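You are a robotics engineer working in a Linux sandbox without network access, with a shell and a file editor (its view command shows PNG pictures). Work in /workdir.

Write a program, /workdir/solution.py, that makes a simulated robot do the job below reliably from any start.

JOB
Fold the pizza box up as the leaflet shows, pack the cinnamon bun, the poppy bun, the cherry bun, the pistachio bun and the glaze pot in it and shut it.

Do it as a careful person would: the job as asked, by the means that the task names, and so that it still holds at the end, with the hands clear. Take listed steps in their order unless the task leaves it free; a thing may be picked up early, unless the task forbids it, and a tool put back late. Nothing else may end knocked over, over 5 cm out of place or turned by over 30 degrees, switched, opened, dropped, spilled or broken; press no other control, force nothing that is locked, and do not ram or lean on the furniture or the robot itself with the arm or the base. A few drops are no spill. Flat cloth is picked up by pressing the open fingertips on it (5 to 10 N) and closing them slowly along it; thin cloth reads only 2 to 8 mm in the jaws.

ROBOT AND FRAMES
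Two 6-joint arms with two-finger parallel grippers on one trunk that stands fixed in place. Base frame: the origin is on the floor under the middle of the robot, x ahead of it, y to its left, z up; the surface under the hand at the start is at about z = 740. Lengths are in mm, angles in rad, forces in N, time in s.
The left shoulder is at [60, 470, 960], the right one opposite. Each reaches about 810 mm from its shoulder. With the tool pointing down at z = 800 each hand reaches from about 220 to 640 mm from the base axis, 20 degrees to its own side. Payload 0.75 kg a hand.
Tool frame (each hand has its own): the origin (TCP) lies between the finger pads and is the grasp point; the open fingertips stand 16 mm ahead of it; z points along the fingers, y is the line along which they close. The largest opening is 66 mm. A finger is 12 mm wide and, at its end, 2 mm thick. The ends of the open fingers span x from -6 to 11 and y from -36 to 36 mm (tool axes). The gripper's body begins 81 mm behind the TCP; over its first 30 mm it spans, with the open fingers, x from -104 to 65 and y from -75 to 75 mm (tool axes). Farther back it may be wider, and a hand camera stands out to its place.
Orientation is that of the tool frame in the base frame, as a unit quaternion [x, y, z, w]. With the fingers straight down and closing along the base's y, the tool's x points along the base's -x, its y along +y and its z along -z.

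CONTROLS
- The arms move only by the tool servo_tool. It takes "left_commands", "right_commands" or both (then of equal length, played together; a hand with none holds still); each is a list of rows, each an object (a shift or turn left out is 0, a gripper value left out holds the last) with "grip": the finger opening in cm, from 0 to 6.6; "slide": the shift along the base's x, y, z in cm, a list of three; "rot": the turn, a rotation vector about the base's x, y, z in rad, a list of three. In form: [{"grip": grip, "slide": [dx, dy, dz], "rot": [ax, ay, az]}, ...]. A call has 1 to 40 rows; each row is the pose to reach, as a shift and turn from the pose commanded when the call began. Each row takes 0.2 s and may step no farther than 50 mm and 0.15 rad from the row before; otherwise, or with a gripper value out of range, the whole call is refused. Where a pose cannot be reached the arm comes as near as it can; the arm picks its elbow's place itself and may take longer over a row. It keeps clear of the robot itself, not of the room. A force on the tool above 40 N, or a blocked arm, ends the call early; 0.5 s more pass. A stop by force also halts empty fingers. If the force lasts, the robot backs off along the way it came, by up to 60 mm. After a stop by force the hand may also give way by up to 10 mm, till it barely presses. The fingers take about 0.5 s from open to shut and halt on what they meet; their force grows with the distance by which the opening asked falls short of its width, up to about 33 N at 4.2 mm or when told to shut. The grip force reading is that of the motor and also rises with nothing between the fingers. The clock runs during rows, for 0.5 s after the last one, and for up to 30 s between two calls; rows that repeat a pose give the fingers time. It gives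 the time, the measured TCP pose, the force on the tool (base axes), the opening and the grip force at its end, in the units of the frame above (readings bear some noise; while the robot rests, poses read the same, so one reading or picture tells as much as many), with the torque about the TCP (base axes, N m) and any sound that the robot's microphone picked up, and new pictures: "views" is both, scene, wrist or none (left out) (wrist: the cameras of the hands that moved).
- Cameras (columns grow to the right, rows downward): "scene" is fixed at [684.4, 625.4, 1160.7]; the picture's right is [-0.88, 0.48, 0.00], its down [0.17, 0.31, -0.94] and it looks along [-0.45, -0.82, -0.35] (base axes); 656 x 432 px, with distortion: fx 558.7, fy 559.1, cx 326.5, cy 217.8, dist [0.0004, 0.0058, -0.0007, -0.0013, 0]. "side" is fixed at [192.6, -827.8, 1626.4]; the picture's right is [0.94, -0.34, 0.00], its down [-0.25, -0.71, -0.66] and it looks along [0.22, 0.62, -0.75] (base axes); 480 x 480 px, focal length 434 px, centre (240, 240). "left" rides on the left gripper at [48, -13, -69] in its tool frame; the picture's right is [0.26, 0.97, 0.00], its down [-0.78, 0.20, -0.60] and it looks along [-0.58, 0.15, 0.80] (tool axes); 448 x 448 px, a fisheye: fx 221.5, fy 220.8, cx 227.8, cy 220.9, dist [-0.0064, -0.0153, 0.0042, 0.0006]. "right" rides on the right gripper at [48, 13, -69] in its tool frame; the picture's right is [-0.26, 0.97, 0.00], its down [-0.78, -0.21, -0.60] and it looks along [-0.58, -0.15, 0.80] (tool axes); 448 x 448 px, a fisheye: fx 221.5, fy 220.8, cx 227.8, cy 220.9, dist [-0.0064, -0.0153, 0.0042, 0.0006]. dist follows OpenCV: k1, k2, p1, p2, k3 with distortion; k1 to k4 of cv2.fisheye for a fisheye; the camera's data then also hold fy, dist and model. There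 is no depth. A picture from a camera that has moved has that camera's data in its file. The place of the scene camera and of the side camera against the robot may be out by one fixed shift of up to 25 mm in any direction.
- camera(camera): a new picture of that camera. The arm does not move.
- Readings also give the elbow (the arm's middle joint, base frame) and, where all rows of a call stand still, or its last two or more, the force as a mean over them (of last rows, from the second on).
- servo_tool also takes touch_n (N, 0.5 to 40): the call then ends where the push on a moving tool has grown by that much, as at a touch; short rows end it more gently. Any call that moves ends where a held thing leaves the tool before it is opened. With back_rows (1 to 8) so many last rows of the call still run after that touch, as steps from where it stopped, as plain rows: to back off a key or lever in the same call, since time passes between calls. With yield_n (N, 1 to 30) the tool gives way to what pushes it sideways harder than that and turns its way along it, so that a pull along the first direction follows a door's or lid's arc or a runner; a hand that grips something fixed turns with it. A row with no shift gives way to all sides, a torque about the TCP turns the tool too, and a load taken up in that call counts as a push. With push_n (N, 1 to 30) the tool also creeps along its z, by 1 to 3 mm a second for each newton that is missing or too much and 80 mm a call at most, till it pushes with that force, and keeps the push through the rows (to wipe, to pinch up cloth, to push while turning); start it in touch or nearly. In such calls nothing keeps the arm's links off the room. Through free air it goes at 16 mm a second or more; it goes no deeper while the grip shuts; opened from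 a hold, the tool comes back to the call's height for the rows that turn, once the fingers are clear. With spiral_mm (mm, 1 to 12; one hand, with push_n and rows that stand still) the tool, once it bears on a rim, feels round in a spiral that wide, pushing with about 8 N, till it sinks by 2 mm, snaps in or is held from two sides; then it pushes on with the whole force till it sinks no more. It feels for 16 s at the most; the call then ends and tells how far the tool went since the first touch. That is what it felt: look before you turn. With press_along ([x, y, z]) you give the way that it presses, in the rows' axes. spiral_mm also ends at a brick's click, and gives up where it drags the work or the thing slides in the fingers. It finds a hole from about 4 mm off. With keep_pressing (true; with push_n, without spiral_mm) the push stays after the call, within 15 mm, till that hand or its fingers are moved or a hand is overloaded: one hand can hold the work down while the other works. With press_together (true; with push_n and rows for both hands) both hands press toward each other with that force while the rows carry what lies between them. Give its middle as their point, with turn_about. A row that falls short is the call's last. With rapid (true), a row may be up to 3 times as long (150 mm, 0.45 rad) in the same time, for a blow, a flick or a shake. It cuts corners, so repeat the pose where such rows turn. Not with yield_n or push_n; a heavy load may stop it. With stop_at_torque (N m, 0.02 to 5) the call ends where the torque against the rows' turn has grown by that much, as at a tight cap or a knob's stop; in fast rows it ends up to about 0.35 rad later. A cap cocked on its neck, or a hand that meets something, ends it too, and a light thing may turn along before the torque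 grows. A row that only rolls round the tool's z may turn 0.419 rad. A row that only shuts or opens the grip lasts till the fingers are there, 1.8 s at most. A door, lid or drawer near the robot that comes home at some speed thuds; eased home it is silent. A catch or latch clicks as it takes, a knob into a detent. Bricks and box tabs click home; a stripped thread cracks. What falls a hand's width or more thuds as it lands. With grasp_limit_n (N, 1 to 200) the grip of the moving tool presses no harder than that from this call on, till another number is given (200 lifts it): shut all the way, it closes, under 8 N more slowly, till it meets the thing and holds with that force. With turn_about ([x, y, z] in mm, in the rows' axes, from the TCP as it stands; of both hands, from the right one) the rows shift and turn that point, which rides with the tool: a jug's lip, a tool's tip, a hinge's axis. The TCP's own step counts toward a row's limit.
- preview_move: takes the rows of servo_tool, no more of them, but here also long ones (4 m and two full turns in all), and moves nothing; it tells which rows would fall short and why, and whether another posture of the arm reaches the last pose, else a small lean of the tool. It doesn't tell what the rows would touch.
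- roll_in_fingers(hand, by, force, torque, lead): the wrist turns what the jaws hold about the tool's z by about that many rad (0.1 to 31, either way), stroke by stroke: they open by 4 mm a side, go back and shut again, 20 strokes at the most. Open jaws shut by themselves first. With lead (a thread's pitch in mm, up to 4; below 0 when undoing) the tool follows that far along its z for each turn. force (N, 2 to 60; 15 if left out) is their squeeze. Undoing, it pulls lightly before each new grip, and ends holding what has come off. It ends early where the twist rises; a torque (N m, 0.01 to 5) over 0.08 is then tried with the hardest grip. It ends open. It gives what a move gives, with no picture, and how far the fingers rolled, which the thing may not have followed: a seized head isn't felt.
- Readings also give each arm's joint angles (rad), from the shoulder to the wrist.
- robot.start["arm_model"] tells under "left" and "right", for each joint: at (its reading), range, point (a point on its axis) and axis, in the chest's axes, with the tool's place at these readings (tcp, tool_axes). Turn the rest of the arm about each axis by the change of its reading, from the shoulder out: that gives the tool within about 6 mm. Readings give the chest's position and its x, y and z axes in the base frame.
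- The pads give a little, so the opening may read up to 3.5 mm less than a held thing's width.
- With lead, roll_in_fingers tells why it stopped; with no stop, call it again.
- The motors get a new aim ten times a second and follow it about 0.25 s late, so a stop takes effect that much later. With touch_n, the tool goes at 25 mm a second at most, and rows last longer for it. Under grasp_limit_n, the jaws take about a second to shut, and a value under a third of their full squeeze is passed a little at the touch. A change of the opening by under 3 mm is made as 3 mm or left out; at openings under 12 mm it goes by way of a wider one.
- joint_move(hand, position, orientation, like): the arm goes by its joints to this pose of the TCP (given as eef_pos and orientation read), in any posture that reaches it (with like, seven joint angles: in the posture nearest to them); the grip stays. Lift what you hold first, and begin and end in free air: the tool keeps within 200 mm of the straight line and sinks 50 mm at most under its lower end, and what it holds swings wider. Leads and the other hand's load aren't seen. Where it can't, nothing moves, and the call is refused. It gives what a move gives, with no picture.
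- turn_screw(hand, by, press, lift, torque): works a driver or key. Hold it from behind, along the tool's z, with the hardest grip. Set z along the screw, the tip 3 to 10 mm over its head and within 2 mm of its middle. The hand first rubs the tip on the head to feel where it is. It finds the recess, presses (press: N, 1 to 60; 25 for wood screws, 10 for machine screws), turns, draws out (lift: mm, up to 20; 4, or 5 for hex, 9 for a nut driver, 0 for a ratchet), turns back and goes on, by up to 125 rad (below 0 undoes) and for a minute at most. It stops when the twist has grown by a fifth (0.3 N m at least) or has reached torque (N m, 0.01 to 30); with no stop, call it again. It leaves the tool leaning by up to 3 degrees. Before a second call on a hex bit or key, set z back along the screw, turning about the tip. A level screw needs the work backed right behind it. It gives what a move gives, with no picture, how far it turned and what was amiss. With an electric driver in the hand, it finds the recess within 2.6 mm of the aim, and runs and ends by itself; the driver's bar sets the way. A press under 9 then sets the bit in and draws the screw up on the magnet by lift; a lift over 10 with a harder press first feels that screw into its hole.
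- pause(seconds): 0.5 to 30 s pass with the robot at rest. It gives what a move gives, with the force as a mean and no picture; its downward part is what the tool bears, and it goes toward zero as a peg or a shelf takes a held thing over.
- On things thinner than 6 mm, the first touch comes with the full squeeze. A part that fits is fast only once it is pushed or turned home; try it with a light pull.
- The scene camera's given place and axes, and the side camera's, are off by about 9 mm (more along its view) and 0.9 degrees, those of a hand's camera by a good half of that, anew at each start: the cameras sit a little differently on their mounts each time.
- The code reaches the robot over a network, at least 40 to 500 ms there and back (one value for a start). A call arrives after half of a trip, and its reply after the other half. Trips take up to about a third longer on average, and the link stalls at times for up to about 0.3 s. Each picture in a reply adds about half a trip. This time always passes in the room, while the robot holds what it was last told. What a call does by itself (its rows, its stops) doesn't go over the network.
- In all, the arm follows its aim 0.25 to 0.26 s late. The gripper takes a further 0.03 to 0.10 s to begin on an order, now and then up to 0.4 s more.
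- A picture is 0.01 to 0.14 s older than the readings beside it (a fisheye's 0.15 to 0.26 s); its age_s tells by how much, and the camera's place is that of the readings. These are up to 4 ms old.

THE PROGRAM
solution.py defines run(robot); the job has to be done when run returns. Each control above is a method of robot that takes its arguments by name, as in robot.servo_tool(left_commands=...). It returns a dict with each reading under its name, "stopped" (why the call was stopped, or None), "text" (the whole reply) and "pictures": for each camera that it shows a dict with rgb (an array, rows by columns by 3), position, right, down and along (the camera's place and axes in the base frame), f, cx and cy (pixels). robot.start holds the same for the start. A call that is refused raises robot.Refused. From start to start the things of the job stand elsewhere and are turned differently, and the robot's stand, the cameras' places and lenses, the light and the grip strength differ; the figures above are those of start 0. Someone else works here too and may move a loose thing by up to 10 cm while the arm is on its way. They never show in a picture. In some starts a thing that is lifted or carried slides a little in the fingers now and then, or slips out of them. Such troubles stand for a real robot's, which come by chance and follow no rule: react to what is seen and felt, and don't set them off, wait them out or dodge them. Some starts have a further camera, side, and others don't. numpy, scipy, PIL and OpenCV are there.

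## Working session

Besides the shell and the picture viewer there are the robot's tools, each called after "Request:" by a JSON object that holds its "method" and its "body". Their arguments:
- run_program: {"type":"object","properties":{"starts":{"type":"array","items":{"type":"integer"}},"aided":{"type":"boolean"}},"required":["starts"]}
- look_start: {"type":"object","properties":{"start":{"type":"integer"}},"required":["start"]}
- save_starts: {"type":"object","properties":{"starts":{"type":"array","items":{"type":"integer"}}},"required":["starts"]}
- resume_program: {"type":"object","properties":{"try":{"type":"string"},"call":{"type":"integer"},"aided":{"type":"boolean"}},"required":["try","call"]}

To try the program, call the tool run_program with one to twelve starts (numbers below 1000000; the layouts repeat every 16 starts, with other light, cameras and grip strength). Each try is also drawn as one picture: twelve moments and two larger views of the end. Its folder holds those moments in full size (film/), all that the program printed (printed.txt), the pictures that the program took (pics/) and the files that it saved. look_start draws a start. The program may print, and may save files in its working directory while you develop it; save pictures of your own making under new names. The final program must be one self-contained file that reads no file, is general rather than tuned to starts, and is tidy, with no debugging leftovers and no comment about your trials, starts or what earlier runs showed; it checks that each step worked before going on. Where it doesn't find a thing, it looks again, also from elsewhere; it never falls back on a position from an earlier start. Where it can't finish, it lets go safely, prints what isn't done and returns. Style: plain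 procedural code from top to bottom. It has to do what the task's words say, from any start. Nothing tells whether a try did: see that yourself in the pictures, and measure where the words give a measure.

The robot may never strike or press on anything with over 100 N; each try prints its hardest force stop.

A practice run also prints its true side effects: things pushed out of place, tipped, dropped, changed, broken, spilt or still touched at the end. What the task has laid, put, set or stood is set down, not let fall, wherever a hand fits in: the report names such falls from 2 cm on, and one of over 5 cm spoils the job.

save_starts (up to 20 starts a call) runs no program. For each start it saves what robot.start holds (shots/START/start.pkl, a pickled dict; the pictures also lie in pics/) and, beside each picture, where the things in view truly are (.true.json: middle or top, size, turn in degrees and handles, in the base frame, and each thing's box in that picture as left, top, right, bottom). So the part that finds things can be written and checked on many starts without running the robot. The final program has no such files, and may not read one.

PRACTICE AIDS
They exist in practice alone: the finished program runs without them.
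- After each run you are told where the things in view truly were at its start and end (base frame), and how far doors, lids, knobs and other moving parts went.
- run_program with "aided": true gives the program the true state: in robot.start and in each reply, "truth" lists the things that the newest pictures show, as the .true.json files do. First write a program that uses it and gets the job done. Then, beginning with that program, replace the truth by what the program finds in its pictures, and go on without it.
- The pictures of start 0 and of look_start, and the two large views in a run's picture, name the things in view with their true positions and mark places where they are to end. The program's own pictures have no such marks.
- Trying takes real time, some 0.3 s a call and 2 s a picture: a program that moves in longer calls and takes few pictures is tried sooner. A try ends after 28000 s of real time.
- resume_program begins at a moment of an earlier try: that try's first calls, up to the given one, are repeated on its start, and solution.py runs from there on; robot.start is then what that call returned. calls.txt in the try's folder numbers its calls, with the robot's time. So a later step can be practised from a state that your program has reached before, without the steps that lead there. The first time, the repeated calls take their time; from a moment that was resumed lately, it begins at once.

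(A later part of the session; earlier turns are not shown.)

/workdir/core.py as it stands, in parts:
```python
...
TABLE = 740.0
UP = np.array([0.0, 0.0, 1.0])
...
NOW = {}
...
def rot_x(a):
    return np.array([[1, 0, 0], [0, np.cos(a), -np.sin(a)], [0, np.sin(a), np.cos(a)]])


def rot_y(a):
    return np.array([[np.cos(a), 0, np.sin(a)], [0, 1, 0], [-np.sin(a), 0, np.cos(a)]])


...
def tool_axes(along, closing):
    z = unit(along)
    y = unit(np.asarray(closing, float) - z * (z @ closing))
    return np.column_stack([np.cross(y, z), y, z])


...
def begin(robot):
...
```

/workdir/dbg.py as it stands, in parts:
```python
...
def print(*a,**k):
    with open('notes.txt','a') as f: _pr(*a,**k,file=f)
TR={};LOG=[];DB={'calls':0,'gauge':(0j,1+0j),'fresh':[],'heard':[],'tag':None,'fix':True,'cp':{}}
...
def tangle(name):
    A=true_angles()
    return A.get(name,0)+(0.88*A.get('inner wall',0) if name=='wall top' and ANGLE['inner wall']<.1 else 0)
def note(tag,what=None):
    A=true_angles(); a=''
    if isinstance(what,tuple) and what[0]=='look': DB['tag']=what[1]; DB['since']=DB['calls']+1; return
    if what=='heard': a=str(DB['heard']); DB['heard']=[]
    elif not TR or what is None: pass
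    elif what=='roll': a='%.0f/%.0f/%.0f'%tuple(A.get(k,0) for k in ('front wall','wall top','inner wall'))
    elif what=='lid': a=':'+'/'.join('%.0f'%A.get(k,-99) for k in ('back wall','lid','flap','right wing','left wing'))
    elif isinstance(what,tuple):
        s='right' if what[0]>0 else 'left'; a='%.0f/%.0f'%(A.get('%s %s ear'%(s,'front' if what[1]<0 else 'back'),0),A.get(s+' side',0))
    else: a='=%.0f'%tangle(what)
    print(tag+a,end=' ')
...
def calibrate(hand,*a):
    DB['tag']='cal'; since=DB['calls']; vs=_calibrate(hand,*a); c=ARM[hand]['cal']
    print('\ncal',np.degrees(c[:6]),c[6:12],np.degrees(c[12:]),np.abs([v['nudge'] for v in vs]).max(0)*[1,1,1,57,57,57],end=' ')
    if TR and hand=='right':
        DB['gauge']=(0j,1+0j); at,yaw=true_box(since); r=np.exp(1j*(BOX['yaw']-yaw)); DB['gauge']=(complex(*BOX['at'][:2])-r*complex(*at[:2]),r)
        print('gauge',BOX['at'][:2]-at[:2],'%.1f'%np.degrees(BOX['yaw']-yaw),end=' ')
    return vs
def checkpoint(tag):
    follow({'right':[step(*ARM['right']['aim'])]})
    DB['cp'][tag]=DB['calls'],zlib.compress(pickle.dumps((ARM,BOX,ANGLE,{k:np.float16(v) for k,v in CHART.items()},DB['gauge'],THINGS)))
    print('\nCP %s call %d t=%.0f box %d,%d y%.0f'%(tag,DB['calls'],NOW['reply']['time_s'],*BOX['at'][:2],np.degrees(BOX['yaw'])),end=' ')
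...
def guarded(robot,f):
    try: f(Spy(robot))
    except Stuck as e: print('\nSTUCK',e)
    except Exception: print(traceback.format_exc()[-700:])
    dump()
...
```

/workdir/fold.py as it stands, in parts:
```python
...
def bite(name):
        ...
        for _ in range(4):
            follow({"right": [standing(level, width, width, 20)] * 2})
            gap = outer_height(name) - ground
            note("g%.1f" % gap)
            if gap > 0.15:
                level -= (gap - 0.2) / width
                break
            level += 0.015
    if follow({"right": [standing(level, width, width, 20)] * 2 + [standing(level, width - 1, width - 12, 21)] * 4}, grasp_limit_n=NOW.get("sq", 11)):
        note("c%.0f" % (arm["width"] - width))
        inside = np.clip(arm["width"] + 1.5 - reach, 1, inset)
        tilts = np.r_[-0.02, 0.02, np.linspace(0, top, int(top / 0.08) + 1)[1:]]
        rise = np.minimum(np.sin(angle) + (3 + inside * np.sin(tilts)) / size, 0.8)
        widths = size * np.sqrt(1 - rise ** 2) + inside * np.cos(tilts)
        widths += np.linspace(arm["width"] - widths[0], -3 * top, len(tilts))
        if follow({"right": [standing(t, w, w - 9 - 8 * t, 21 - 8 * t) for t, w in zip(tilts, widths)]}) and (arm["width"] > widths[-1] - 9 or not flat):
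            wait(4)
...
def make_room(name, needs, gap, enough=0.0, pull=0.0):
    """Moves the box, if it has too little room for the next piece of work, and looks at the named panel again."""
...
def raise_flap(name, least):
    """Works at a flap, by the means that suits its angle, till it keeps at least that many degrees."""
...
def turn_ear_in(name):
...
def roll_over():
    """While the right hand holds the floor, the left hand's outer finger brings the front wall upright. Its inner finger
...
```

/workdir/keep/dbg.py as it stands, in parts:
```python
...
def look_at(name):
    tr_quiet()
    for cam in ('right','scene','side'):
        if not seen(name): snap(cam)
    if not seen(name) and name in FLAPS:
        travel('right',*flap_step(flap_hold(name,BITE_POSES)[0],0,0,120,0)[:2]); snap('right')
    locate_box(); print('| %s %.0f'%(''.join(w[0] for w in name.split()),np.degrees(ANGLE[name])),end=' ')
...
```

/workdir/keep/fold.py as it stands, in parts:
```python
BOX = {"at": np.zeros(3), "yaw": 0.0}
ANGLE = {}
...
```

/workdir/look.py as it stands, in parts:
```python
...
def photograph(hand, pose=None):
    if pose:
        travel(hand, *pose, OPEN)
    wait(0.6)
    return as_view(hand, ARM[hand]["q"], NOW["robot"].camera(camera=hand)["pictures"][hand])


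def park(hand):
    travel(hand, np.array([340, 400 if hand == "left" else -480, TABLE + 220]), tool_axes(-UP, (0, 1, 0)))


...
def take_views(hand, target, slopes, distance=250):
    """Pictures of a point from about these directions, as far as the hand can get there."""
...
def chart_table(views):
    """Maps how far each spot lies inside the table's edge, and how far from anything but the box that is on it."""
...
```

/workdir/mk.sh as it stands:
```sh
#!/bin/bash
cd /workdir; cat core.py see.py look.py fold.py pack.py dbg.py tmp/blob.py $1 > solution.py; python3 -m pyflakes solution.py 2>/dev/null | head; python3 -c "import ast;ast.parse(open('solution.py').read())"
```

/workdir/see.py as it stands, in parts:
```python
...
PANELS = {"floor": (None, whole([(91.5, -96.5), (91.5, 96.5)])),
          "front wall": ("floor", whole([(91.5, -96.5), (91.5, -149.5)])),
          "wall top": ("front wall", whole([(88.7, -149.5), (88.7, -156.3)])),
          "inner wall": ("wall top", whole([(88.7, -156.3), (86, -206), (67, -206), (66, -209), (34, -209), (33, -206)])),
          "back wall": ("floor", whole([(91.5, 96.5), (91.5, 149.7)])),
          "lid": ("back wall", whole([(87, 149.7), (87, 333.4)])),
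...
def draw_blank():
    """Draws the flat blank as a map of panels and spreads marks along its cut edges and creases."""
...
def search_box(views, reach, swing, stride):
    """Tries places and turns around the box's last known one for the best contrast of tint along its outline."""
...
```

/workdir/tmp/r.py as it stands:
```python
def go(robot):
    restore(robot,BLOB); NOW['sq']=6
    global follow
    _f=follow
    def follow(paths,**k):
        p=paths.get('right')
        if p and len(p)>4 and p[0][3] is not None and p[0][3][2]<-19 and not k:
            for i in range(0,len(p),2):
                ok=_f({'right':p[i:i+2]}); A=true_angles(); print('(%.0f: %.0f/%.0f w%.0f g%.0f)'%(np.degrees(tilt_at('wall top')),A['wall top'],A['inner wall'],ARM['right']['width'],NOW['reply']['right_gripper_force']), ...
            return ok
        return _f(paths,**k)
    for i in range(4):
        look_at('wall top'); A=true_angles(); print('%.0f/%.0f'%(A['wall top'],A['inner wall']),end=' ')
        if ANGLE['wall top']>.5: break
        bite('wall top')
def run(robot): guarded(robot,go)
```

```bash
cd /workdir; python3 - <<'E'
s=open('fold.py').read()
s=s.replace('grasp_limit_n=NOW.get("sq", 11))','grasp_limit_n=6 if name == "wall top" else NOW.get("sq", 11))')
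open('fold.py','w').write(s)
s=open('dbg.py').read()
s=s.replace("""    else: a='=%.0f'%tangle(what)""","""    elif what=='wall top': a='=%.0f/%.0f'%(A.get('wall top',0),A.get('inner wall',0))
    else: a='=%.0f'%tangle(what)""")
open('dbg.py','w').write(s)
E
cat > tmp/full.py <<'E'
def stage1(robot):
    begin(robot); draw_blank(); NOW['sq']=SQ[int(robot.start['right_eef_pos'][0]*10)%2]; print('SQ',NOW['sq'],end=' ')
    park('left'); DB['tag']='survey'
    down=tool_axes(-UP,(0,1,0))
    sv=[photograph('right',(np.array([400,y,TABLE+290]),down@rot_y(-0.1)@rot_x(r))) for y,r in ((-450,0.1),(-130,-0.35),(-200,0))]
    BOX['at']=np.array([420.,-150,TABLE]); print('%.0f'%search_box(sv[2:],220,np.pi,14),end=' ')
    vs=calibrate('right',(-100,250),13)
    chart_table(sv+vs); checkpoint('sides')
    raise_flap('right side',80); raise_flap('left side',80); checkpoint('ears')
    for n in ('right front ear','left front ear','left back ear','right back ear'): turn_ear_in(n)
    checkpoint('V'); raise_flap('wall top',70); raise_flap('front wall',27); checkpoint('roll')
    stage2()
SQ=(6,11)
def stage2():
    make_room('front wall',[('left',50,-96.5),('clear',50,-165),('clear',0,-165),('right',0,5)],0,20)
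    park('right'); calibrate('left',(-120,0),12); park('left')
    look_at('front wall',{'front wall':(10,60)}); checkpoint('roll2')
    roll_over(); park('left')
    ANGLE.update({n:np.pi/2 for n in PANELS if 'front' in n or 'side' in n or n in ('wall top','inner wall')})
    look_at('front wall',{}); checkpoint('wings')
    for n in ('flap','right wing','left wing'): raise_flap(n,77)
    make_room('front wall',[('clear',90,-118),('clear',0,-118),('clear',-90,-118),('right',0,200)],5,1000,0.3); checkpoint('pack')
def board():
    park('right'); DB['tag']='board'; down=tool_axes(-UP,(0,1,0))
    for y,r in ((280,0),(120,0)): photograph('left',(np.array([420,y,TABLE+270]),down@rot_y(-0.15)@rot_x(r)))
    DB['tag']='thing'
    for k,t in list(TR.items()):
        if 'bun' in k or 'pot' in k: take_views('left',np.array(t['centre']),[np.zeros(3)],170)
def go(robot):
    try: stage1(robot)
    except Stuck as e: print('\nSTUCK',e)
    board()
def run(robot): guarded(robot,go)
E
cp tmp/full.py tmp/r.py; echo > tmp/blob.py; ./mk.sh tmp/r.py
```

```text
(no output)
```

Request:
{"method": "run_program", "body": {"starts": [16,17,18,20,38,26], "aided": true}}

```text
start 16: the program ran to its end; ended at 1213 s after 530 calls; force stops 1, the hardest at 47 N; side effects: none; picture: runs/065_start16/film.png
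truly, at the start (base frame, mm): pizza box middle [431.0, -176.0, 741.0], turned -175.0 degrees; cinnamon bun middle [328.0, 72.0, 762.0]; pizza box inside top [431.0, -178.0, 743.0], turned -175.0 degrees; poppy bun middle [294.0, 155.0, 762.0]; cherry bun middle [412.0, 106.0, 762.0]; pistachio bun middle [377.0, 189.0, 762.0]; glaze pot middle [495.0, 140.0, 764.0], turned -68.0 degrees; pizza box right front ear middle [302.0, -65.0, 741.0], turned to -0.0 degrees (shut 90.0, open 0.0); pizza box front wall middle [419.0, -54.0, 741.0], turned to -0.0 degrees (shut 90.0, open 0.0); pizza box wall top middle [416.0, -24.0, 741.0], turned to -0.0 degrees (shut 90.0, open 0.0); pizza box inner wall middle [414.0, 5.0, 741.0], turned to 0.0 degrees (shut 90.0, open 0.0); pizza box right side middle [313.0, -187.0, 741.0], turned to 0.0 degrees (shut 90.0, open 0.0); pizza box left front ear middle [537.0, -43.0, 741.0], turned to -0.0 degrees (shut 90.0, open 0.0); dark serving board middle [394.0, 148.0, 745.0], turned -68.0 degrees; pizza box left side middle [548.0, -165.0, 741.0], turned to 0.0 degrees (shut 90.0, open 0.0); pizza box right back ear middle [325.0, -309.0, 741.0], turned to 0.0 degrees (shut 90.0, open 0.0)
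truly, at the end (base frame, mm): pizza box middle [308.0, -144.0, 742.0], turned 177.0 degrees; cinnamon bun middle [328.0, 72.0, 762.0]; pizza box inside top [308.0, -145.0, 743.0], turned 177.0 degrees; poppy bun middle [294.0, 155.0, 762.0]; cherry bun middle [412.0, 106.0, 762.0]; pistachio bun middle [377.0, 189.0, 762.0]; glaze pot middle [495.0, 140.0, 764.0], turned -68.0 degrees; dark serving board middle [394.0, 148.0, 745.0], turned -68.0 degrees; pizza box lid flap middle [290.0, -498.0, 742.0], turned to 0.0 degrees (shut 90.0, open 0.0); pizza box lid middle [296.0, -385.0, 741.0], turned to 0.0 degrees (shut 90.0, open 0.0); pizza box left lid wing middle [403.0, -394.0, 742.0], turned to 0.4 degrees (shut 90.0, open 0.0); pizza box left front ear middle [379.0, -49.0, 771.0], turned to 80.4 degrees (shut 90.0, open 0.0); pizza box wall top middle [315.0, -9.0, 780.0], turned to 74.0 degrees (shut 90.0, open 0.0); pizza box inner wall middle [314.0, -31.0, 799.0], turned to 25.9 degrees (shut 90.0, open 0.0); dark trug handle middle [675.0, 390.0, 748.0], turned -90.0 degrees; pizza box front wall middle [314.0, -27.0, 759.0], turned to 41.0 degrees (shut 90.0, open 0.0)
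truly, parts that move: pizza box right front ear turns from 90 (shut) to 0 (open) degrees: -0 at the start, -7.9 to 147.1 on the way, 81.1 at the end; pizza box front wall turns from 90 (shut) to 0 (open) degrees: -0 at the start, -1.3 to 91.9 on the way, 41 at the end; pizza box wall top turns from 90 (shut) to 0 (open) degrees: -0 at the start, -0.1 to 137 on the way, 74 at the end; pizza box inner wall turns from 90 (shut) to 0 (open) degrees: 0 at the start, -4.4 to 57.2 on the way, 25.9 at the end; pizza box right side turns from 90 (shut) to 0 (open) degrees: 0 at the start, 0 to 139.9 on the way, 83.6 at the end; pizza box left front ear turns from 90 (shut) to 0 (open) degrees: -0 at the start, -10.5 to 141.6 on the way, 80.4 at the end; pizza box left side turns from 90 (shut) to 0 (open) degrees: 0 at the start, 0 to 141.1 on the way, 83.5 at the end; pizza box right back ear turns from 90 (shut) to 0 (open) degrees: 0 at the start, -8.1 to 147.5 on the way, 85.4 at the end

start 17: the program ran to its end; ended at 1768 s after 726 calls; force stops 0; side effects: none; picture: runs/065_start17/film.png
truly, at the start (base frame, mm): pizza box middle [346.0, -193.0, 741.0], turned 179.0 degrees; cinnamon bun middle [338.0, 108.0, 762.0]; pizza box inside top [346.0, -194.0, 743.0], turned 179.0 degrees; poppy bun middle [342.0, 198.0, 762.0]; cherry bun middle [428.0, 104.0, 762.0]; pistachio bun middle [432.0, 194.0, 762.0]; glaze pot middle [518.0, 100.0, 764.0], turned -92.0 degrees; dark serving board middle [430.0, 149.0, 745.0], turned -92.0 degrees; pizza box front wall middle [349.0, -69.0, 741.0], turned to -0.0 degrees (shut 90.0, open 0.0); pizza box wall top middle [349.0, -40.0, 741.0], turned to -0.0 degrees (shut 90.0, open 0.0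); pizza box inner wall middle [350.0, -10.0, 741.0], turned to 0.0 degrees (shut 90.0, open 0.0); pizza box right front ear middle [231.0, -68.0, 741.0], turned to -0.0 degrees (shut 90.0, open 0.0); pizza box right side middle [228.0, -190.0, 741.0], turned to 0.0 degrees (shut 90.0, open 0.0); pizza box left front ear middle [467.0, -73.0, 741.0], turned to -0.0 degrees (shut 90.0, open 0.0); pizza box left side middle [464.0, -195.0, 741.0], turned to 0.0 degrees (shut 90.0, open 0.0); pizza box back wall middle [344.0, -316.0, 741.0], turned to -0.0 degrees (shut 90.0, open 0.0)
truly, at the end (base frame, mm): pizza box middle [295.0, -58.0, 742.0], turned -179.0 degrees; cinnamon bun middle [338.0, 108.0, 762.0]; pizza box inside top [295.0, -60.0, 743.0], turned -179.0 degrees; poppy bun middle [342.0, 198.0, 762.0]; cherry bun middle [428.0, 104.0, 762.0]; pistachio bun middle [432.0, 194.0, 762.0]; glaze pot middle [518.0, 100.0, 764.0], turned -92.0 degrees; dark serving board middle [430.0, 149.0, 745.0], turned -92.0 degrees; pizza box left front ear middle [356.0, 36.0, 768.0], turned to 89.6 degrees (shut 90.0, open 0.0); pizza box lid flap middle [301.0, -393.0, 763.0], turned to 84.0 degrees (shut 90.0, open 0.0); pizza box left side middle [387.0, -57.0, 768.0], turned to 89.1 degrees (shut 90.0, open 0.0); pizza box wall top middle [293.0, 35.0, 795.0], turned to 81.7 degrees (shut 90.0, open 0.0); pizza box front wall middle [293.0, 39.0, 768.0], turned to 89.5 degrees (shut 90.0, open 0.0); pizza box inner wall middle [293.0, 31.0, 769.0], turned to 97.5 degrees (shut 90.0, open 0.0); pizza box left lid wing middle [389.0, -301.0, 762.0], turned to 84.2 degrees (shut 90.0, open 0.0); pizza box lid middle [299.0, -299.0, 741.0], turned to 0.0 degrees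 (shut 90.0, open 0.0)
truly, parts that move: pizza box front wall turns from 90 (shut) to 0 (open) degrees: -0 at the start, -0.2 to 91.6 on the way, 89.5 at the end; pizza box wall top turns from 90 (shut) to 0 (open) degrees: -0 at the start, -0.1 to 129.1 on the way, 81.7 at the end; pizza box inner wall turns from 90 (shut) to 0 (open) degrees: 0 at the start, -1.3 to 100.2 on the way, 97.5 at the end; pizza box right front ear turns from 90 (shut) to 0 (open) degrees: -0 at the start, -9.7 to 144.3 on the way, 89.6 at the end; pizza box right side turns from 90 (shut) to 0 (open) degrees: 0 at the start, 0 to 140.7 on the way, 90.4 at the end; pizza box left front ear turns from 90 (shut) to 0 (open) degrees: -0 at the start, -10.8 to 142.9 on the way, 89.6 at the end; pizza box left side turns from 90 (shut) to 0 (open) degrees: 0 at the start, 0 to 141.3 on the way, 89.1 at the end; pizza box back wall turns from 90 (shut) to 0 (open) degrees: -0 at the start, -1.3 to 0.3 on the way, -0 at the end

start 18: the program ran to its end; ended at 1627 s after 776 calls; force stops 1, the hardest at 40 N; side effects: none; picture: runs/065_start18/film.png
truly, at the start (base frame, mm): pizza box middle [433.0, -201.0, 741.0], turned 170.0 degrees; cinnamon bun middle [394.0, 164.0, 762.0]; pizza box inside top [433.0, -203.0, 743.0], turned 170.0 degrees; poppy bun middle [398.0, 254.0, 762.0]; cherry bun middle [484.0, 160.0, 762.0]; pistachio bun middle [488.0, 249.0, 762.0]; glaze pot middle [574.0, 156.0, 764.0], turned -93.0 degrees; pizza box right front ear middle [338.0, -60.0, 741.0], turned to -0.0 degrees (shut 90.0, open 0.0); pizza box right side middle [317.0, -181.0, 741.0], turned to 0.0 degrees (shut 90.0, open 0.0); dark serving board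 middle [486.0, 205.0, 745.0], turned -93.0 degrees; pizza box front wall middle [454.0, -80.0, 741.0], turned to -0.0 degrees (shut 90.0, open 0.0); pizza box wall top middle [460.0, -50.0, 741.0], turned to -0.0 degrees (shut 90.0, open 0.0); pizza box inner wall middle [465.0, -21.0, 741.0], turned to -0.0 degrees (shut 90.0, open 0.0); pizza box right back ear middle [296.0, -302.0, 741.0], turned to 0.0 degrees (shut 90.0, open 0.0); pizza box back wall middle [412.0, -323.0, 741.0], turned to -0.0 degrees (shut 90.0, open 0.0); pizza box left front ear middle [571.0, -101.0, 741.0], turned to -0.0 degrees (shut 90.0, open 0.0)
truly, at the end (base frame, mm): pizza box middle [332.0, -2.0, 742.0], turned -179.0 degrees; cinnamon bun middle [394.0, 164.0, 762.0]; pizza box inside top [332.0, -4.0, 743.0], turned -179.0 degrees; poppy bun middle [398.0, 254.0, 762.0]; cherry bun middle [484.0, 160.0, 762.0]; pistachio bun middle [488.0, 249.0, 762.0]; glaze pot middle [574.0, 156.0, 764.0], turned -93.0 degrees; dark serving board middle [486.0, 205.0, 745.0], turned -93.0 degrees; pizza box left front ear middle [396.0, 95.0, 771.0], turned to 85.1 degrees (shut 90.0, open 0.0); pizza box lid flap middle [337.0, -337.0, 763.0], turned to 83.6 degrees (shut 90.0, open 0.0); pizza box wall top middle [330.0, 126.0, 785.0], turned to 76.0 degrees (shut 90.0, open 0.0); pizza box inner wall middle [331.0, 100.0, 797.0], turned to 32.6 degrees (shut 90.0, open 0.0); pizza box left side middle [427.0, -1.0, 768.0], turned to 83.4 degrees (shut 90.0, open 0.0); pizza box front wall middle [331.0, 111.0, 762.0], turned to 50.5 degrees (shut 90.0, open 0.0); pizza box left lid wing middle [425.0, -246.0, 762.0], turned to 84.0 degrees (shut 90.0, open 0.0); pizza box right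 lid wing middle [246.0, -248.0, 762.0], turned to 83.1 degrees (shut 90.0, open 0.0)
truly, parts that move: pizza box right front ear turns from 90 (shut) to 0 (open) degrees: -0 at the start, -9.8 to 144.9 on the way, 84.1 at the end; pizza box right side turns from 90 (shut) to 0 (open) degrees: 0 at the start, 0 to 140.8 on the way, 83.4 at the end; pizza box front wall turns from 90 (shut) to 0 (open) degrees: -0 at the start, -1.5 to 90.9 on the way, 50.5 at the end; pizza box wall top turns from 90 (shut) to 0 (open) degrees: -0 at the start, -0.1 to 136.5 on the way, 76 at the end; pizza box inner wall turns from 90 (shut) to 0 (open) degrees: -0 at the start, -4.7 to 61.7 on the way, 32.6 at the end; pizza box right back ear turns from 90 (shut) to 0 (open) degrees: 0 at the start, -10 to 143 on the way, 82.4 at the end; pizza box back wall turns from 90 (shut) to 0 (open) degrees: -0 at the start, -0.2 to 0.2 on the way, -0.2 at the end; pizza box left front ear turns from 90 (shut) to 0 (open) degrees: -0 at the start, -10.3 to 146.5 on the way, 85.1 at the end

start 20: the program ran to its end; ended at 2057 s after 965 calls; force stops 1, the hardest at 40 N; side effects: none; picture: runs/065_start20/film.png
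truly, at the start (base frame, mm): pizza box middle [489.0, -118.0, 741.0], turned -175.0 degrees; cinnamon bun middle [387.0, 153.0, 762.0]; pizza box inside top [489.0, -120.0, 743.0], turned -175.0 degrees; poppy bun middle [383.0, 243.0, 762.0]; cherry bun middle [477.0, 157.0, 762.0]; pistachio bun middle [472.0, 247.0, 762.0]; glaze pot middle [567.0, 161.0, 764.0], turned -87.0 degrees; dark serving board middle [474.0, 202.0, 745.0], turned -87.0 degrees; pizza box right front ear middle [362.0, -5.0, 741.0], turned to -0.0 degrees (shut 90.0, open 0.0); pizza box right side middle [372.0, -127.0, 741.0], turned to 0.0 degrees (shut 90.0, open 0.0); pizza box inner wall middle [475.0, 64.0, 741.0], turned to 0.0 degrees (shut 90.0, open 0.0); pizza box front wall middle [479.0, 5.0, 741.0], turned to -0.0 degrees (shut 90.0, open 0.0); pizza box wall top middle [477.0, 35.0, 741.0], turned to -0.0 degrees (shut 90.0, open 0.0); pizza box right back ear middle [381.0, -249.0, 741.0], turned to 0.0 degrees (shut 90.0, open 0.0); pizza box back wall middle [499.0, -241.0, 741.0], turned to -0.0 degrees (shut 90.0, open 0.0); pizza box left front ear middle [597.0, 14.0, 741.0], turned to -0.0 degrees (shut 90.0, open 0.0)
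truly, at the end (base frame, mm): pizza box middle [329.0, -16.0, 742.0], turned 178.0 degrees; cinnamon bun middle [387.0, 153.0, 762.0]; pizza box inside top [329.0, -17.0, 743.0], turned 178.0 degrees; poppy bun middle [383.0, 243.0, 762.0]; cherry bun middle [477.0, 157.0, 762.0]; pistachio bun middle [472.0, 247.0, 762.0]; glaze pot middle [567.0, 161.0, 764.0], turned -87.0 degrees; dark serving board middle [474.0, 202.0, 745.0], turned -87.0 degrees; pizza box lid flap middle [319.0, -351.0, 763.0], turned to 83.7 degrees (shut 90.0, open 0.0); pizza box left front ear middle [396.0, 78.0, 770.0], turned to 84.9 degrees (shut 90.0, open 0.0); pizza box wall top middle [333.0, 113.0, 785.0], turned to 70.1 degrees (shut 90.0, open 0.0); pizza box inner wall middle [332.0, 87.0, 796.0], turned to 42.7 degrees (shut 90.0, open 0.0); pizza box left side middle [423.0, -19.0, 768.0], turned to 85.5 degrees (shut 90.0, open 0.0); pizza box front wall middle [333.0, 98.0, 762.0], turned to 49.7 degrees (shut 90.0, open 0.0); pizza box left lid wing middle [411.0, -263.0, 762.0], turned to 84.3 degrees (shut 90.0, open 0.0); pizza box lid middle [322.0, -257.0, 741.0], turned to 0.0 degrees (shut 90.0, open 0.0)
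truly, parts that move: pizza box right front ear turns from 90 (shut) to 0 (open) degrees: -0 at the start, -9.8 to 142.6 on the way, 84.7 at the end; pizza box right side turns from 90 (shut) to 0 (open) degrees: 0 at the start, 0 to 140.8 on the way, 85.6 at the end; pizza box inner wall turns from 90 (shut) to 0 (open) degrees: 0 at the start, -4.2 to 84.8 on the way, 42.7 at the end; pizza box front wall turns from 90 (shut) to 0 (open) degrees: -0 at the start, -1 to 91 on the way, 49.7 at the end; pizza box wall top turns from 90 (shut) to 0 (open) degrees: -0 at the start, -0 to 137.1 on the way, 70.1 at the end; pizza box right back ear turns from 90 (shut) to 0 (open) degrees: 0 at the start, -10.1 to 145.5 on the way, 84.2 at the end; pizza box back wall turns from 90 (shut) to 0 (open) degrees: -0 at the start, -0.3 to 0.3 on the way, -0 at the end; pizza box left front ear turns from 90 (shut) to 0 (open) degrees: -0 at the start, -11.3 to 144.1 on the way, 84.9 at the end

start 38: the program ran to its end; ended at 1761 s after 768 calls; force stops 1, the hardest at 40 N; side effects: none; picture: runs/065_start38/film.png
truly, at the start (base frame, mm): pizza box middle [490.0, -259.0, 741.0], turned 156.0 degrees; cinnamon bun middle [427.0, 35.0, 762.0]; pizza box inside top [489.0, -261.0, 743.0], turned 156.0 degrees; poppy bun middle [398.0, 120.0, 762.0]; cherry bun middle [512.0, 63.0, 762.0]; pistachio bun middle [483.0, 148.0, 762.0]; glaze pot middle [597.0, 92.0, 764.0], turned -71.0 degrees; pizza box right side middle [383.0, -210.0, 741.0], turned to 0.0 degrees (shut 90.0, open 0.0); pizza box right front ear middle [433.0, -99.0, 741.0], turned to -0.0 degrees (shut 90.0, open 0.0); dark serving board middle [498.0, 106.0, 745.0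], turned -71.0 degrees; pizza box right back ear middle [332.0, -322.0, 741.0], turned to 0.0 degrees (shut 90.0, open 0.0); pizza box front wall middle [541.0, -147.0, 741.0], turned to -0.0 degrees (shut 90.0, open 0.0); pizza box wall top middle [554.0, -120.0, 741.0], turned to -0.0 degrees (shut 90.0, open 0.0); pizza box inner wall middle [566.0, -93.0, 741.0], turned to 0.0 degrees (shut 90.0, open 0.0); pizza box back wall middle [439.0, -371.0, 741.0], turned to -0.0 degrees (shut 90.0, open 0.0); pizza box right lid wing middle [291.0, -437.0, 741.0], turned to 0.0 degrees (shut 90.0, open 0.0)
truly, at the end (base frame, mm): pizza box middle [386.0, -139.0, 741.0], turned -179.0 degrees; cinnamon bun middle [427.0, 35.0, 762.0]; pizza box inside top [386.0, -141.0, 743.0], turned -179.0 degrees; poppy bun middle [398.0, 120.0, 762.0]; cherry bun middle [512.0, 63.0, 762.0]; pistachio bun middle [483.0, 148.0, 762.0]; glaze pot middle [597.0, 92.0, 764.0], turned -71.0 degrees; dark serving board middle [498.0, 106.0, 745.0], turned -71.0 degrees; pizza box lid flap middle [391.0, -474.0, 763.0], turned to 83.8 degrees (shut 90.0, open 0.0); pizza box right lid wing middle [300.0, -385.0, 762.0], turned to 83.3 degrees (shut 90.0, open 0.0); pizza box left front ear middle [450.0, -41.0, 771.0], turned to 83.3 degrees (shut 90.0, open 0.0); pizza box wall top middle [385.0, -11.0, 785.0], turned to 76.4 degrees (shut 90.0, open 0.0); pizza box lid middle [389.0, -380.0, 742.0], turned to -0.0 degrees (shut 90.0, open 0.0); pizza box inner wall middle [385.0, -38.0, 797.0], turned to 32.2 degrees (shut 90.0, open 0.0); pizza box left lid wing middle [479.0, -382.0, 762.0], turned to 83.9 degrees (shut 90.0, open 0.0); pizza box front wall middle [385.0, -25.0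, 762.0], turned to 50.9 degrees (shut 90.0, open 0.0)
truly, parts that move: pizza box right side turns from 90 (shut) to 0 (open) degrees: 0 at the start, 0 to 140.5 on the way, 83.4 at the end; pizza box right front ear turns from 90 (shut) to 0 (open) degrees: -0 at the start, -9.1 to 143.9 on the way, 84.7 at the end; pizza box right back ear turns from 90 (shut) to 0 (open) degrees: 0 at the start, -9.3 to 144.5 on the way, 83.5 at the end; pizza box front wall turns from 90 (shut) to 0 (open) degrees: -0 at the start, -1.1 to 91.1 on the way, 50.9 at the end; pizza box wall top turns from 90 (shut) to 0 (open) degrees: -0 at the start, -0 to 136.9 on the way, 76.4 at the end; pizza box inner wall turns from 90 (shut) to 0 (open) degrees: 0 at the start, -4.1 to 60.7 on the way, 32.2 at the end; pizza box back wall turns from 90 (shut) to 0 (open) degrees: -0 at the start, -0.5 to 0.2 on the way, 0 at the end; pizza box right lid wing turns from 90 (shut) to 0 (open) degrees: 0 at the start, 0 to 141.7 on the way, 83.3 at the end

start 26: the program ran to its end; ended at 1057 s after 513 calls; force stops 0; side effects: none; picture: runs/065_start26/film.png
truly, at the start (base frame, mm): pizza box middle [479.0, -324.0, 741.0], turned 144.0 degrees; cinnamon bun middle [355.0, 35.0, 762.0]; pizza box inside top [478.0, -325.0, 743.0], turned 144.0 degrees; poppy bun middle [362.0, 125.0, 762.0]; cherry bun middle [445.0, 28.0, 762.0]; pistachio bun middle [451.0, 118.0, 762.0]; glaze pot middle [535.0, 22.0, 764.0], turned -94.0 degrees; dark serving board middle [448.0, 73.0, 745.0], turned -94.0 degrees; pizza box right side middle [383.0, -254.0, 741.0], turned to 0.0 degrees (shut 90.0, open 0.0); pizza box right back ear middle [311.0, -353.0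, 741.0], turned to 0.0 degrees (shut 90.0, open 0.0); pizza box right front ear middle [456.0, -155.0, 741.0], turned to -0.0 degrees (shut 90.0, open 0.0); pizza box back wall middle [406.0, -423.0, 741.0], turned to -0.0 degrees (shut 90.0, open 0.0); pizza box front wall middle [551.0, -224.0, 741.0], turned to -0.0 degrees (shut 90.0, open 0.0); pizza box wall top middle [569.0, -200.0, 741.0], turned to -0.0 degrees (shut 90.0, open 0.0); pizza box inner wall middle [586.0, -176.0, 741.0], turned to 0.0 degrees (shut 90.0, open 0.0); pizza box right lid wing middle [247.0, -458.0, 741.0], turned to 0.0 degrees (shut 90.0, open 0.0)
truly, at the end (base frame, mm): pizza box middle [342.0, -203.0, 741.0], turned -179.0 degrees; cinnamon bun middle [355.0, 35.0, 762.0]; pizza box inside top [342.0, -204.0, 743.0], turned -179.0 degrees; poppy bun middle [362.0, 125.0, 762.0]; cherry bun middle [445.0, 28.0, 762.0]; pistachio bun middle [451.0, 118.0, 762.0]; glaze pot middle [535.0, 22.0, 764.0], turned -94.0 degrees; dark serving board middle [448.0, 73.0, 745.0], turned -94.0 degrees; pizza box lid middle [349.0, -444.0, 742.0], turned to -0.0 degrees (shut 90.0, open 0.0); pizza box lid flap middle [352.0, -557.0, 742.0], turned to 0.0 degrees (shut 90.0, open 0.0); pizza box left front ear middle [405.0, -105.0, 771.0], turned to 84.1 degrees (shut 90.0, open 0.0); pizza box right lid wing middle [241.0, -450.0, 742.0], turned to 0.2 degrees (shut 90.0, open 0.0); pizza box wall top middle [339.0, -76.0, 786.0], turned to 81.3 degrees (shut 90.0, open 0.0); pizza box left lid wing middle [457.0, -445.0, 742.0], turned to 0.3 degrees (shut 90.0, open 0.0); pizza box inner wall middle [340.0, -98.0, 804.0], turned to 8.4 degrees (shut 90.0, open 0.0); pizza box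 front wall middle [339.0, -90.0, 762.0], turned to 51.7 degrees (shut 90.0, open 0.0)
truly, parts that move: pizza box right side turns from 90 (shut) to 0 (open) degrees: 0 at the start, 0 to 140.9 on the way, 83.4 at the end; pizza box right back ear turns from 90 (shut) to 0 (open) degrees: 0 at the start, -10.3 to 148 on the way, 85.9 at the end; pizza box right front ear turns from 90 (shut) to 0 (open) degrees: -0 at the start, -10.1 to 143.8 on the way, 84.6 at the end; pizza box back wall turns from 90 (shut) to 0 (open) degrees: -0 at the start, -0.1 to 0.2 on the way, 0 at the end; pizza box front wall turns from 90 (shut) to 0 (open) degrees: -0 at the start, -0.1 to 91.3 on the way, 51.7 at the end; pizza box wall top turns from 90 (shut) to 0 (open) degrees: -0 at the start, -0.1 to 136.4 on the way, 81.3 at the end; pizza box inner wall turns from 90 (shut) to 0 (open) degrees: 0 at the start, -1.3 to 24 on the way, 8.4 at the end; pizza box right lid wing turns from 90 (shut) to 0 (open) degrees: 0 at the start, 0 to 0.2 on the way, 0.2 at the end
```

```bash
cd /workdir; for s in 16 17 18; do echo; echo "=== $s"; cat runs/065_start$s/notes.txt | tr -d '\n' | sed 's/CP /\nCP /g; s/ e-\?[0-9]\.[0-9],-\?[0-9]\.[0-9],-\?[0-9]\.[0-9]//g' ; done
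```

```text
=== 16
SQ 11 43 47 49 53 41 50 40 46 44 51 50 50 43 42 cal [-0.2 -0.1  0.2  2.2 -0.6  1.5] [ 0.3 -0.6 -0.5 -2.6 -4.6  3. ] [-0.5 -0.3  0.4] [0.2 0.2 0.6 0.1 0.2 0.1] gauge [-1.7  4.7] 0.5 
CP sides call 56 t=128 box 429,-171 y186 |rs -0(0) f47 [room -7>43 to 396,-234 y186] | f47 g0.0 g1.1 c-1 t-14=17 |rs 19(17) f49 c-5 t-4=68 |rs 36(35) f49 r2.8=82 o=140 |rs 85(82) f47 |ls -0(0) f50 g0.3 c-2 t-15=16 |ls 16(16) f52 c1 t-7=67 |ls 37(36) f52 r1.9=89 o=141 |ls 84(83) f47 
CP ears call 175 t=425 box 396,-239 y188 |rfe -1(-1) f44 e147/82 |rfe 88(87) f47 |lfe -1(-1) f45 e142/84 |lfe 85(84) f48 |lbe -2(-1) f48 e143/85 |lbe 84(85) f52 |rbe 1(-1) f48 e148/82 |rbe 86(87) f50 
CP V call 271 t=614 box 398,-238 y188 |wt 1(0) f50 g0.1 g1.1 c-1 t0=28/14 |wt 8(8) f51 c-1 t-4=48/11 |wt 22(23) f51 c-1 t-3=78/12 |wt 17(19) f52 c-1 t-1=72/10 |wt 17(19) f52 c-1 t-0=73/10 |wt 37(39) f53 r1.9=80/10 o=137/8 |wt 87(82) f54 |fw -1(1) f53 g0.2 c-2 t-13=24 |fw 9(13) f55 c-2 t-9=54 |fw 28(28) f52 
CP roll call 407 t=952 box 403,-315 y190 [room -138>33 to 306,-174 y180] | f55 60 58 61 61 60 63 61 36 24 26 26 40 61 60 62 67 cal [-0.2 -0.3 -0.5 -0.4  1.  -2. ] [-5.1  4.8 -3.1  1.4  2.3  0.6] [-0.3  0.1  0.6] [0.6 0.4 0.4 0.2 0.2 0.1] |fw 27(27) f56 
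CP roll2 call 478 t=1107 box 304,-175 y181 58/81/2 92/68/1 92/68/1 92/64/17 92/60/32 91/72/18 91/78/11 SHORT ['stopped in row 2 (left hand): the force on the tool passed its limit at 47 N (the readings are from after the stop); the commanded'] w6.289/98/49 [] STUCK a place is out of the left hand's reach
=== 17
SQ 11 42 49 49 42 45 44 48 42 47 49 40 47 42 44 cal [-0.1  0.  -0.1  1.2 -1.6 -2.6] [ 0.1 -0.4 -0.8  6.8 -1.4  0.5] [-0.3  0.3 -0.5] [0.2 0.3 0.4 0.1 0.1 0.1] gauge [5.  1.8] 0.3 
CP sides call 54 t=121 box 351,-190 y179 |rs -1(0) f45 [room -12>40 to 402,-198 y179] | f44 g0.8 c-3 t-14=17 |rs 18(17) f45 c-7 t-4=68 |rs 36(35) f45 r1.9=88 o=141 |rs 84(83) f45 |ls -0(1) f47 g0.9 c-2 t-14=14 |ls 15(14) f49 c1 t-5=64 |ls 34(33) f50 r1.9=89 o=141 |ls 84(83) f44 
CP ears call 176 t=425 box 396,-204 y179 |rfe -1(-1) f43 e144/84 |rfe 85(85) f44 |lfe -1(-1) f43 e143/85 |lfe 86(84) f45 |lbe -2(-1) f43 e144/85 |lbe 84(85) f50 |rbe 0(-1) f48 e147/83 |rbe 85(87) f51 
CP V call 277 t=634 box 398,-205 y180 |wt 0(-0) f48 g-0.4 g0.5 c-1 t-15=1/-1 |wt 0(0) f49 g1.3 c-4 t-14=6/-1 |wt 5(5) f50 g1.1 c-2 t-15=9/-1 |wt 8(8) f50 c-1 t-4=42/15 |wt 18(19) f50 c-6 t-3=59/13 |wt 29(31) f52 r1.9=69/21 o=129/16 |wt 86(83) f52 |fw -0(0) f50 g0.2 c-2 t-12=26 |fw 9(11) f55 c-1 t-10=56 |fw 30(28) f51 
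CP roll call 417 t=994 box 402,-316 y184 [room -135>42 to 330,-156 y180] | f49 50 52 52 52 31 59 49 57 55 33 52 49 cal [-0.3 -0.1  0.4 -0.1 -0.2 -0.5] [2.8 1.1 1.9 4.3 3.  0.9] [-0.3  0.4  0.3] [0.3 0.2 0.1 0.2 0.1 0.2] |fw 28(28) f53 
CP roll2 call 479 t=1158 box 327,-161 y181 56/76/8 92/64/8 91/64/8 91/62/29 91/53/56 ~ 89/97/61 ~ 89/97/63 ~ w8.590/80/100 ['click, click'] | f29 e0.9,-25.5,-0.1 FIXBOX 
CP wings call 520 t=1247 box 330,-169 y182 |f 1(0) f45 g-0.3 g0.9 c-2 t-12=16 |f 15(16) f53 c-1 t-1=81 |f 46(46) f55 r1.9=90 o=142 |f 85(84) f53 |rw 1(0) f57 [room -60>41 to 426,-114 y180] | f60 g1.3 c-7 t-7=36 |rw 17(16) f58 c-8 t-2=68 |rw 35(36) f59 r1.9=87 o=142 |rw 85(84) f58 |lw 1(0) f58 g0.4 c-0 t-12=8 |lw 10(8) f60 c-1 t-5=59 |lw 30(30) f61 r1.9=89 o=142 |lw 62(84) f36 e-43.1,-8.3,-7.0 FIXBOX FIX lw 62>84 [room 57>8 to 300,-54 y180] | f50 [room 7>8 to 300,-54 y180] 
CP pack call 704 t=1730 box 298,-55 y181 
=== 18
SQ 11 58 56 51 54 50 47 53 50 44 50 53 52 51 41 cal [-0.1 -0.   0.   0.1  1.4 -2.4] [ 0.3 -0.  -0.6 -3.   7.7 -2.8] [ 0.1  0.5 -0.7] [0.2 0.1 0.6 0.1 0.1 0.1] gauge [-3.8  0.1] -0.2 
CP sides call 57 t=131 box 429,-200 y170 |rs -1(0) f48 g-0.1 g1.2 c-1 t-13=1 |rs 1(1) f45 g0.7 c-1 t-15=18 |rs 18(18) f46 c-1 t-5=70 |rs 39(38) f52 r1.9=87 o=141 |rs 84(83) f47 |ls -0(0) f50 g0.7 c-1 t-13=15 |ls 15(15) f47 c1 t-5=64 |ls 34(32) f49 r1.9=89 o=141 |ls 81(83) f46 
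CP ears call 189 t=412 box 435,-202 y168 |rfe -1(-1) f41 e145/83 |rfe 87(85) f52 |lfe -1(-1) f47 e146/83 |lfe 88(86) f52 |lbe -2(-1) f51 e143/84 |lbe 83(84) f51 |rbe -2(-1) f54 e143/85 |rbe 83(84) f55 
CP V call 293 t=594 box 430,-197 y169 |wt 0(-0) f51 [room -16>41 to 408,-228 y180] | f50 g-0.1 g1.2 c-0 t-14=10/-1 |wt 9(10) f54 c-1 t-4=45/12 |wt 20(21) f54 c-1 t-1=71/12 |wt 22(24) f54 c-2 t-17=96/10 ~ |wt 51(52) f56 r1.9=84/6 o=136/8 |wt 83(81) f55 |fw -1(1) f56 g0.1 g1.8 c-4 t-12=25 |fw 11(14) f57 c-3 t-8=55 |fw 29(28) f53 
CP roll call 440 t=902 box 409,-302 y183 [room -125>40 to 372,-138 y180] | f31 e1.6,31.5,-0.6 FIXBOX 54 64 62 55 58 25 35 27 61 59 35 59 55 59 cal [ 0.8 -0.1  0.2 -1.9  3.  -1.8] [ 9.1  0.4 -1.4 10.1 -0.1 -2.1] [-0.1  0.4  0.7] [0.5 0.3 0.2 0.1 0.2 0. ] |fw 29(28) f56 
CP roll2 call 510 t=1082 box 371,-138 y181 57/80/2 89/69/1 90/67/1 91/77/7 91/85/16 91/84/30 91/83/39 SHORT ['stopped in row 2 (left hand): the force on the tool passed its limit at 40 N (the readings are from after the stop); the commanded'] w17.589/98/62 [] | f25 FIX fw 90>52 FIX wt 90>76 | f48 
CP wings call 556 t=1159 box 372,-143 y181 |f 2(0) f53 g0.3 c0 t-14=16 |f 16(16) f57 c0 t-4=69 |f 38(39) f58 r1.9=89 o=142 |f 85(84) f53 |rw 1(0) f61 [room -15>42 to 432,-108 y180] | f59 g0.8 c-6 t-7=36 |rw 18(16) f59 c0 t1=83 |rw 47(47) f60 r1.9=90 o=142 |rw 85(84) f60 |lw 2(1) f60 g0.5 c-3 t-14=15 |lw 17(15) f58 c0 t-5=68 |lw 37(36) f61 r1.9=89 o=143 |lw 85(84) f59 [room 99>6 to 330,0 y180] | f50 [room 3>5 to 330,0 y180] 
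CP pack call 754 t=1597 box 328,0 y181 
```

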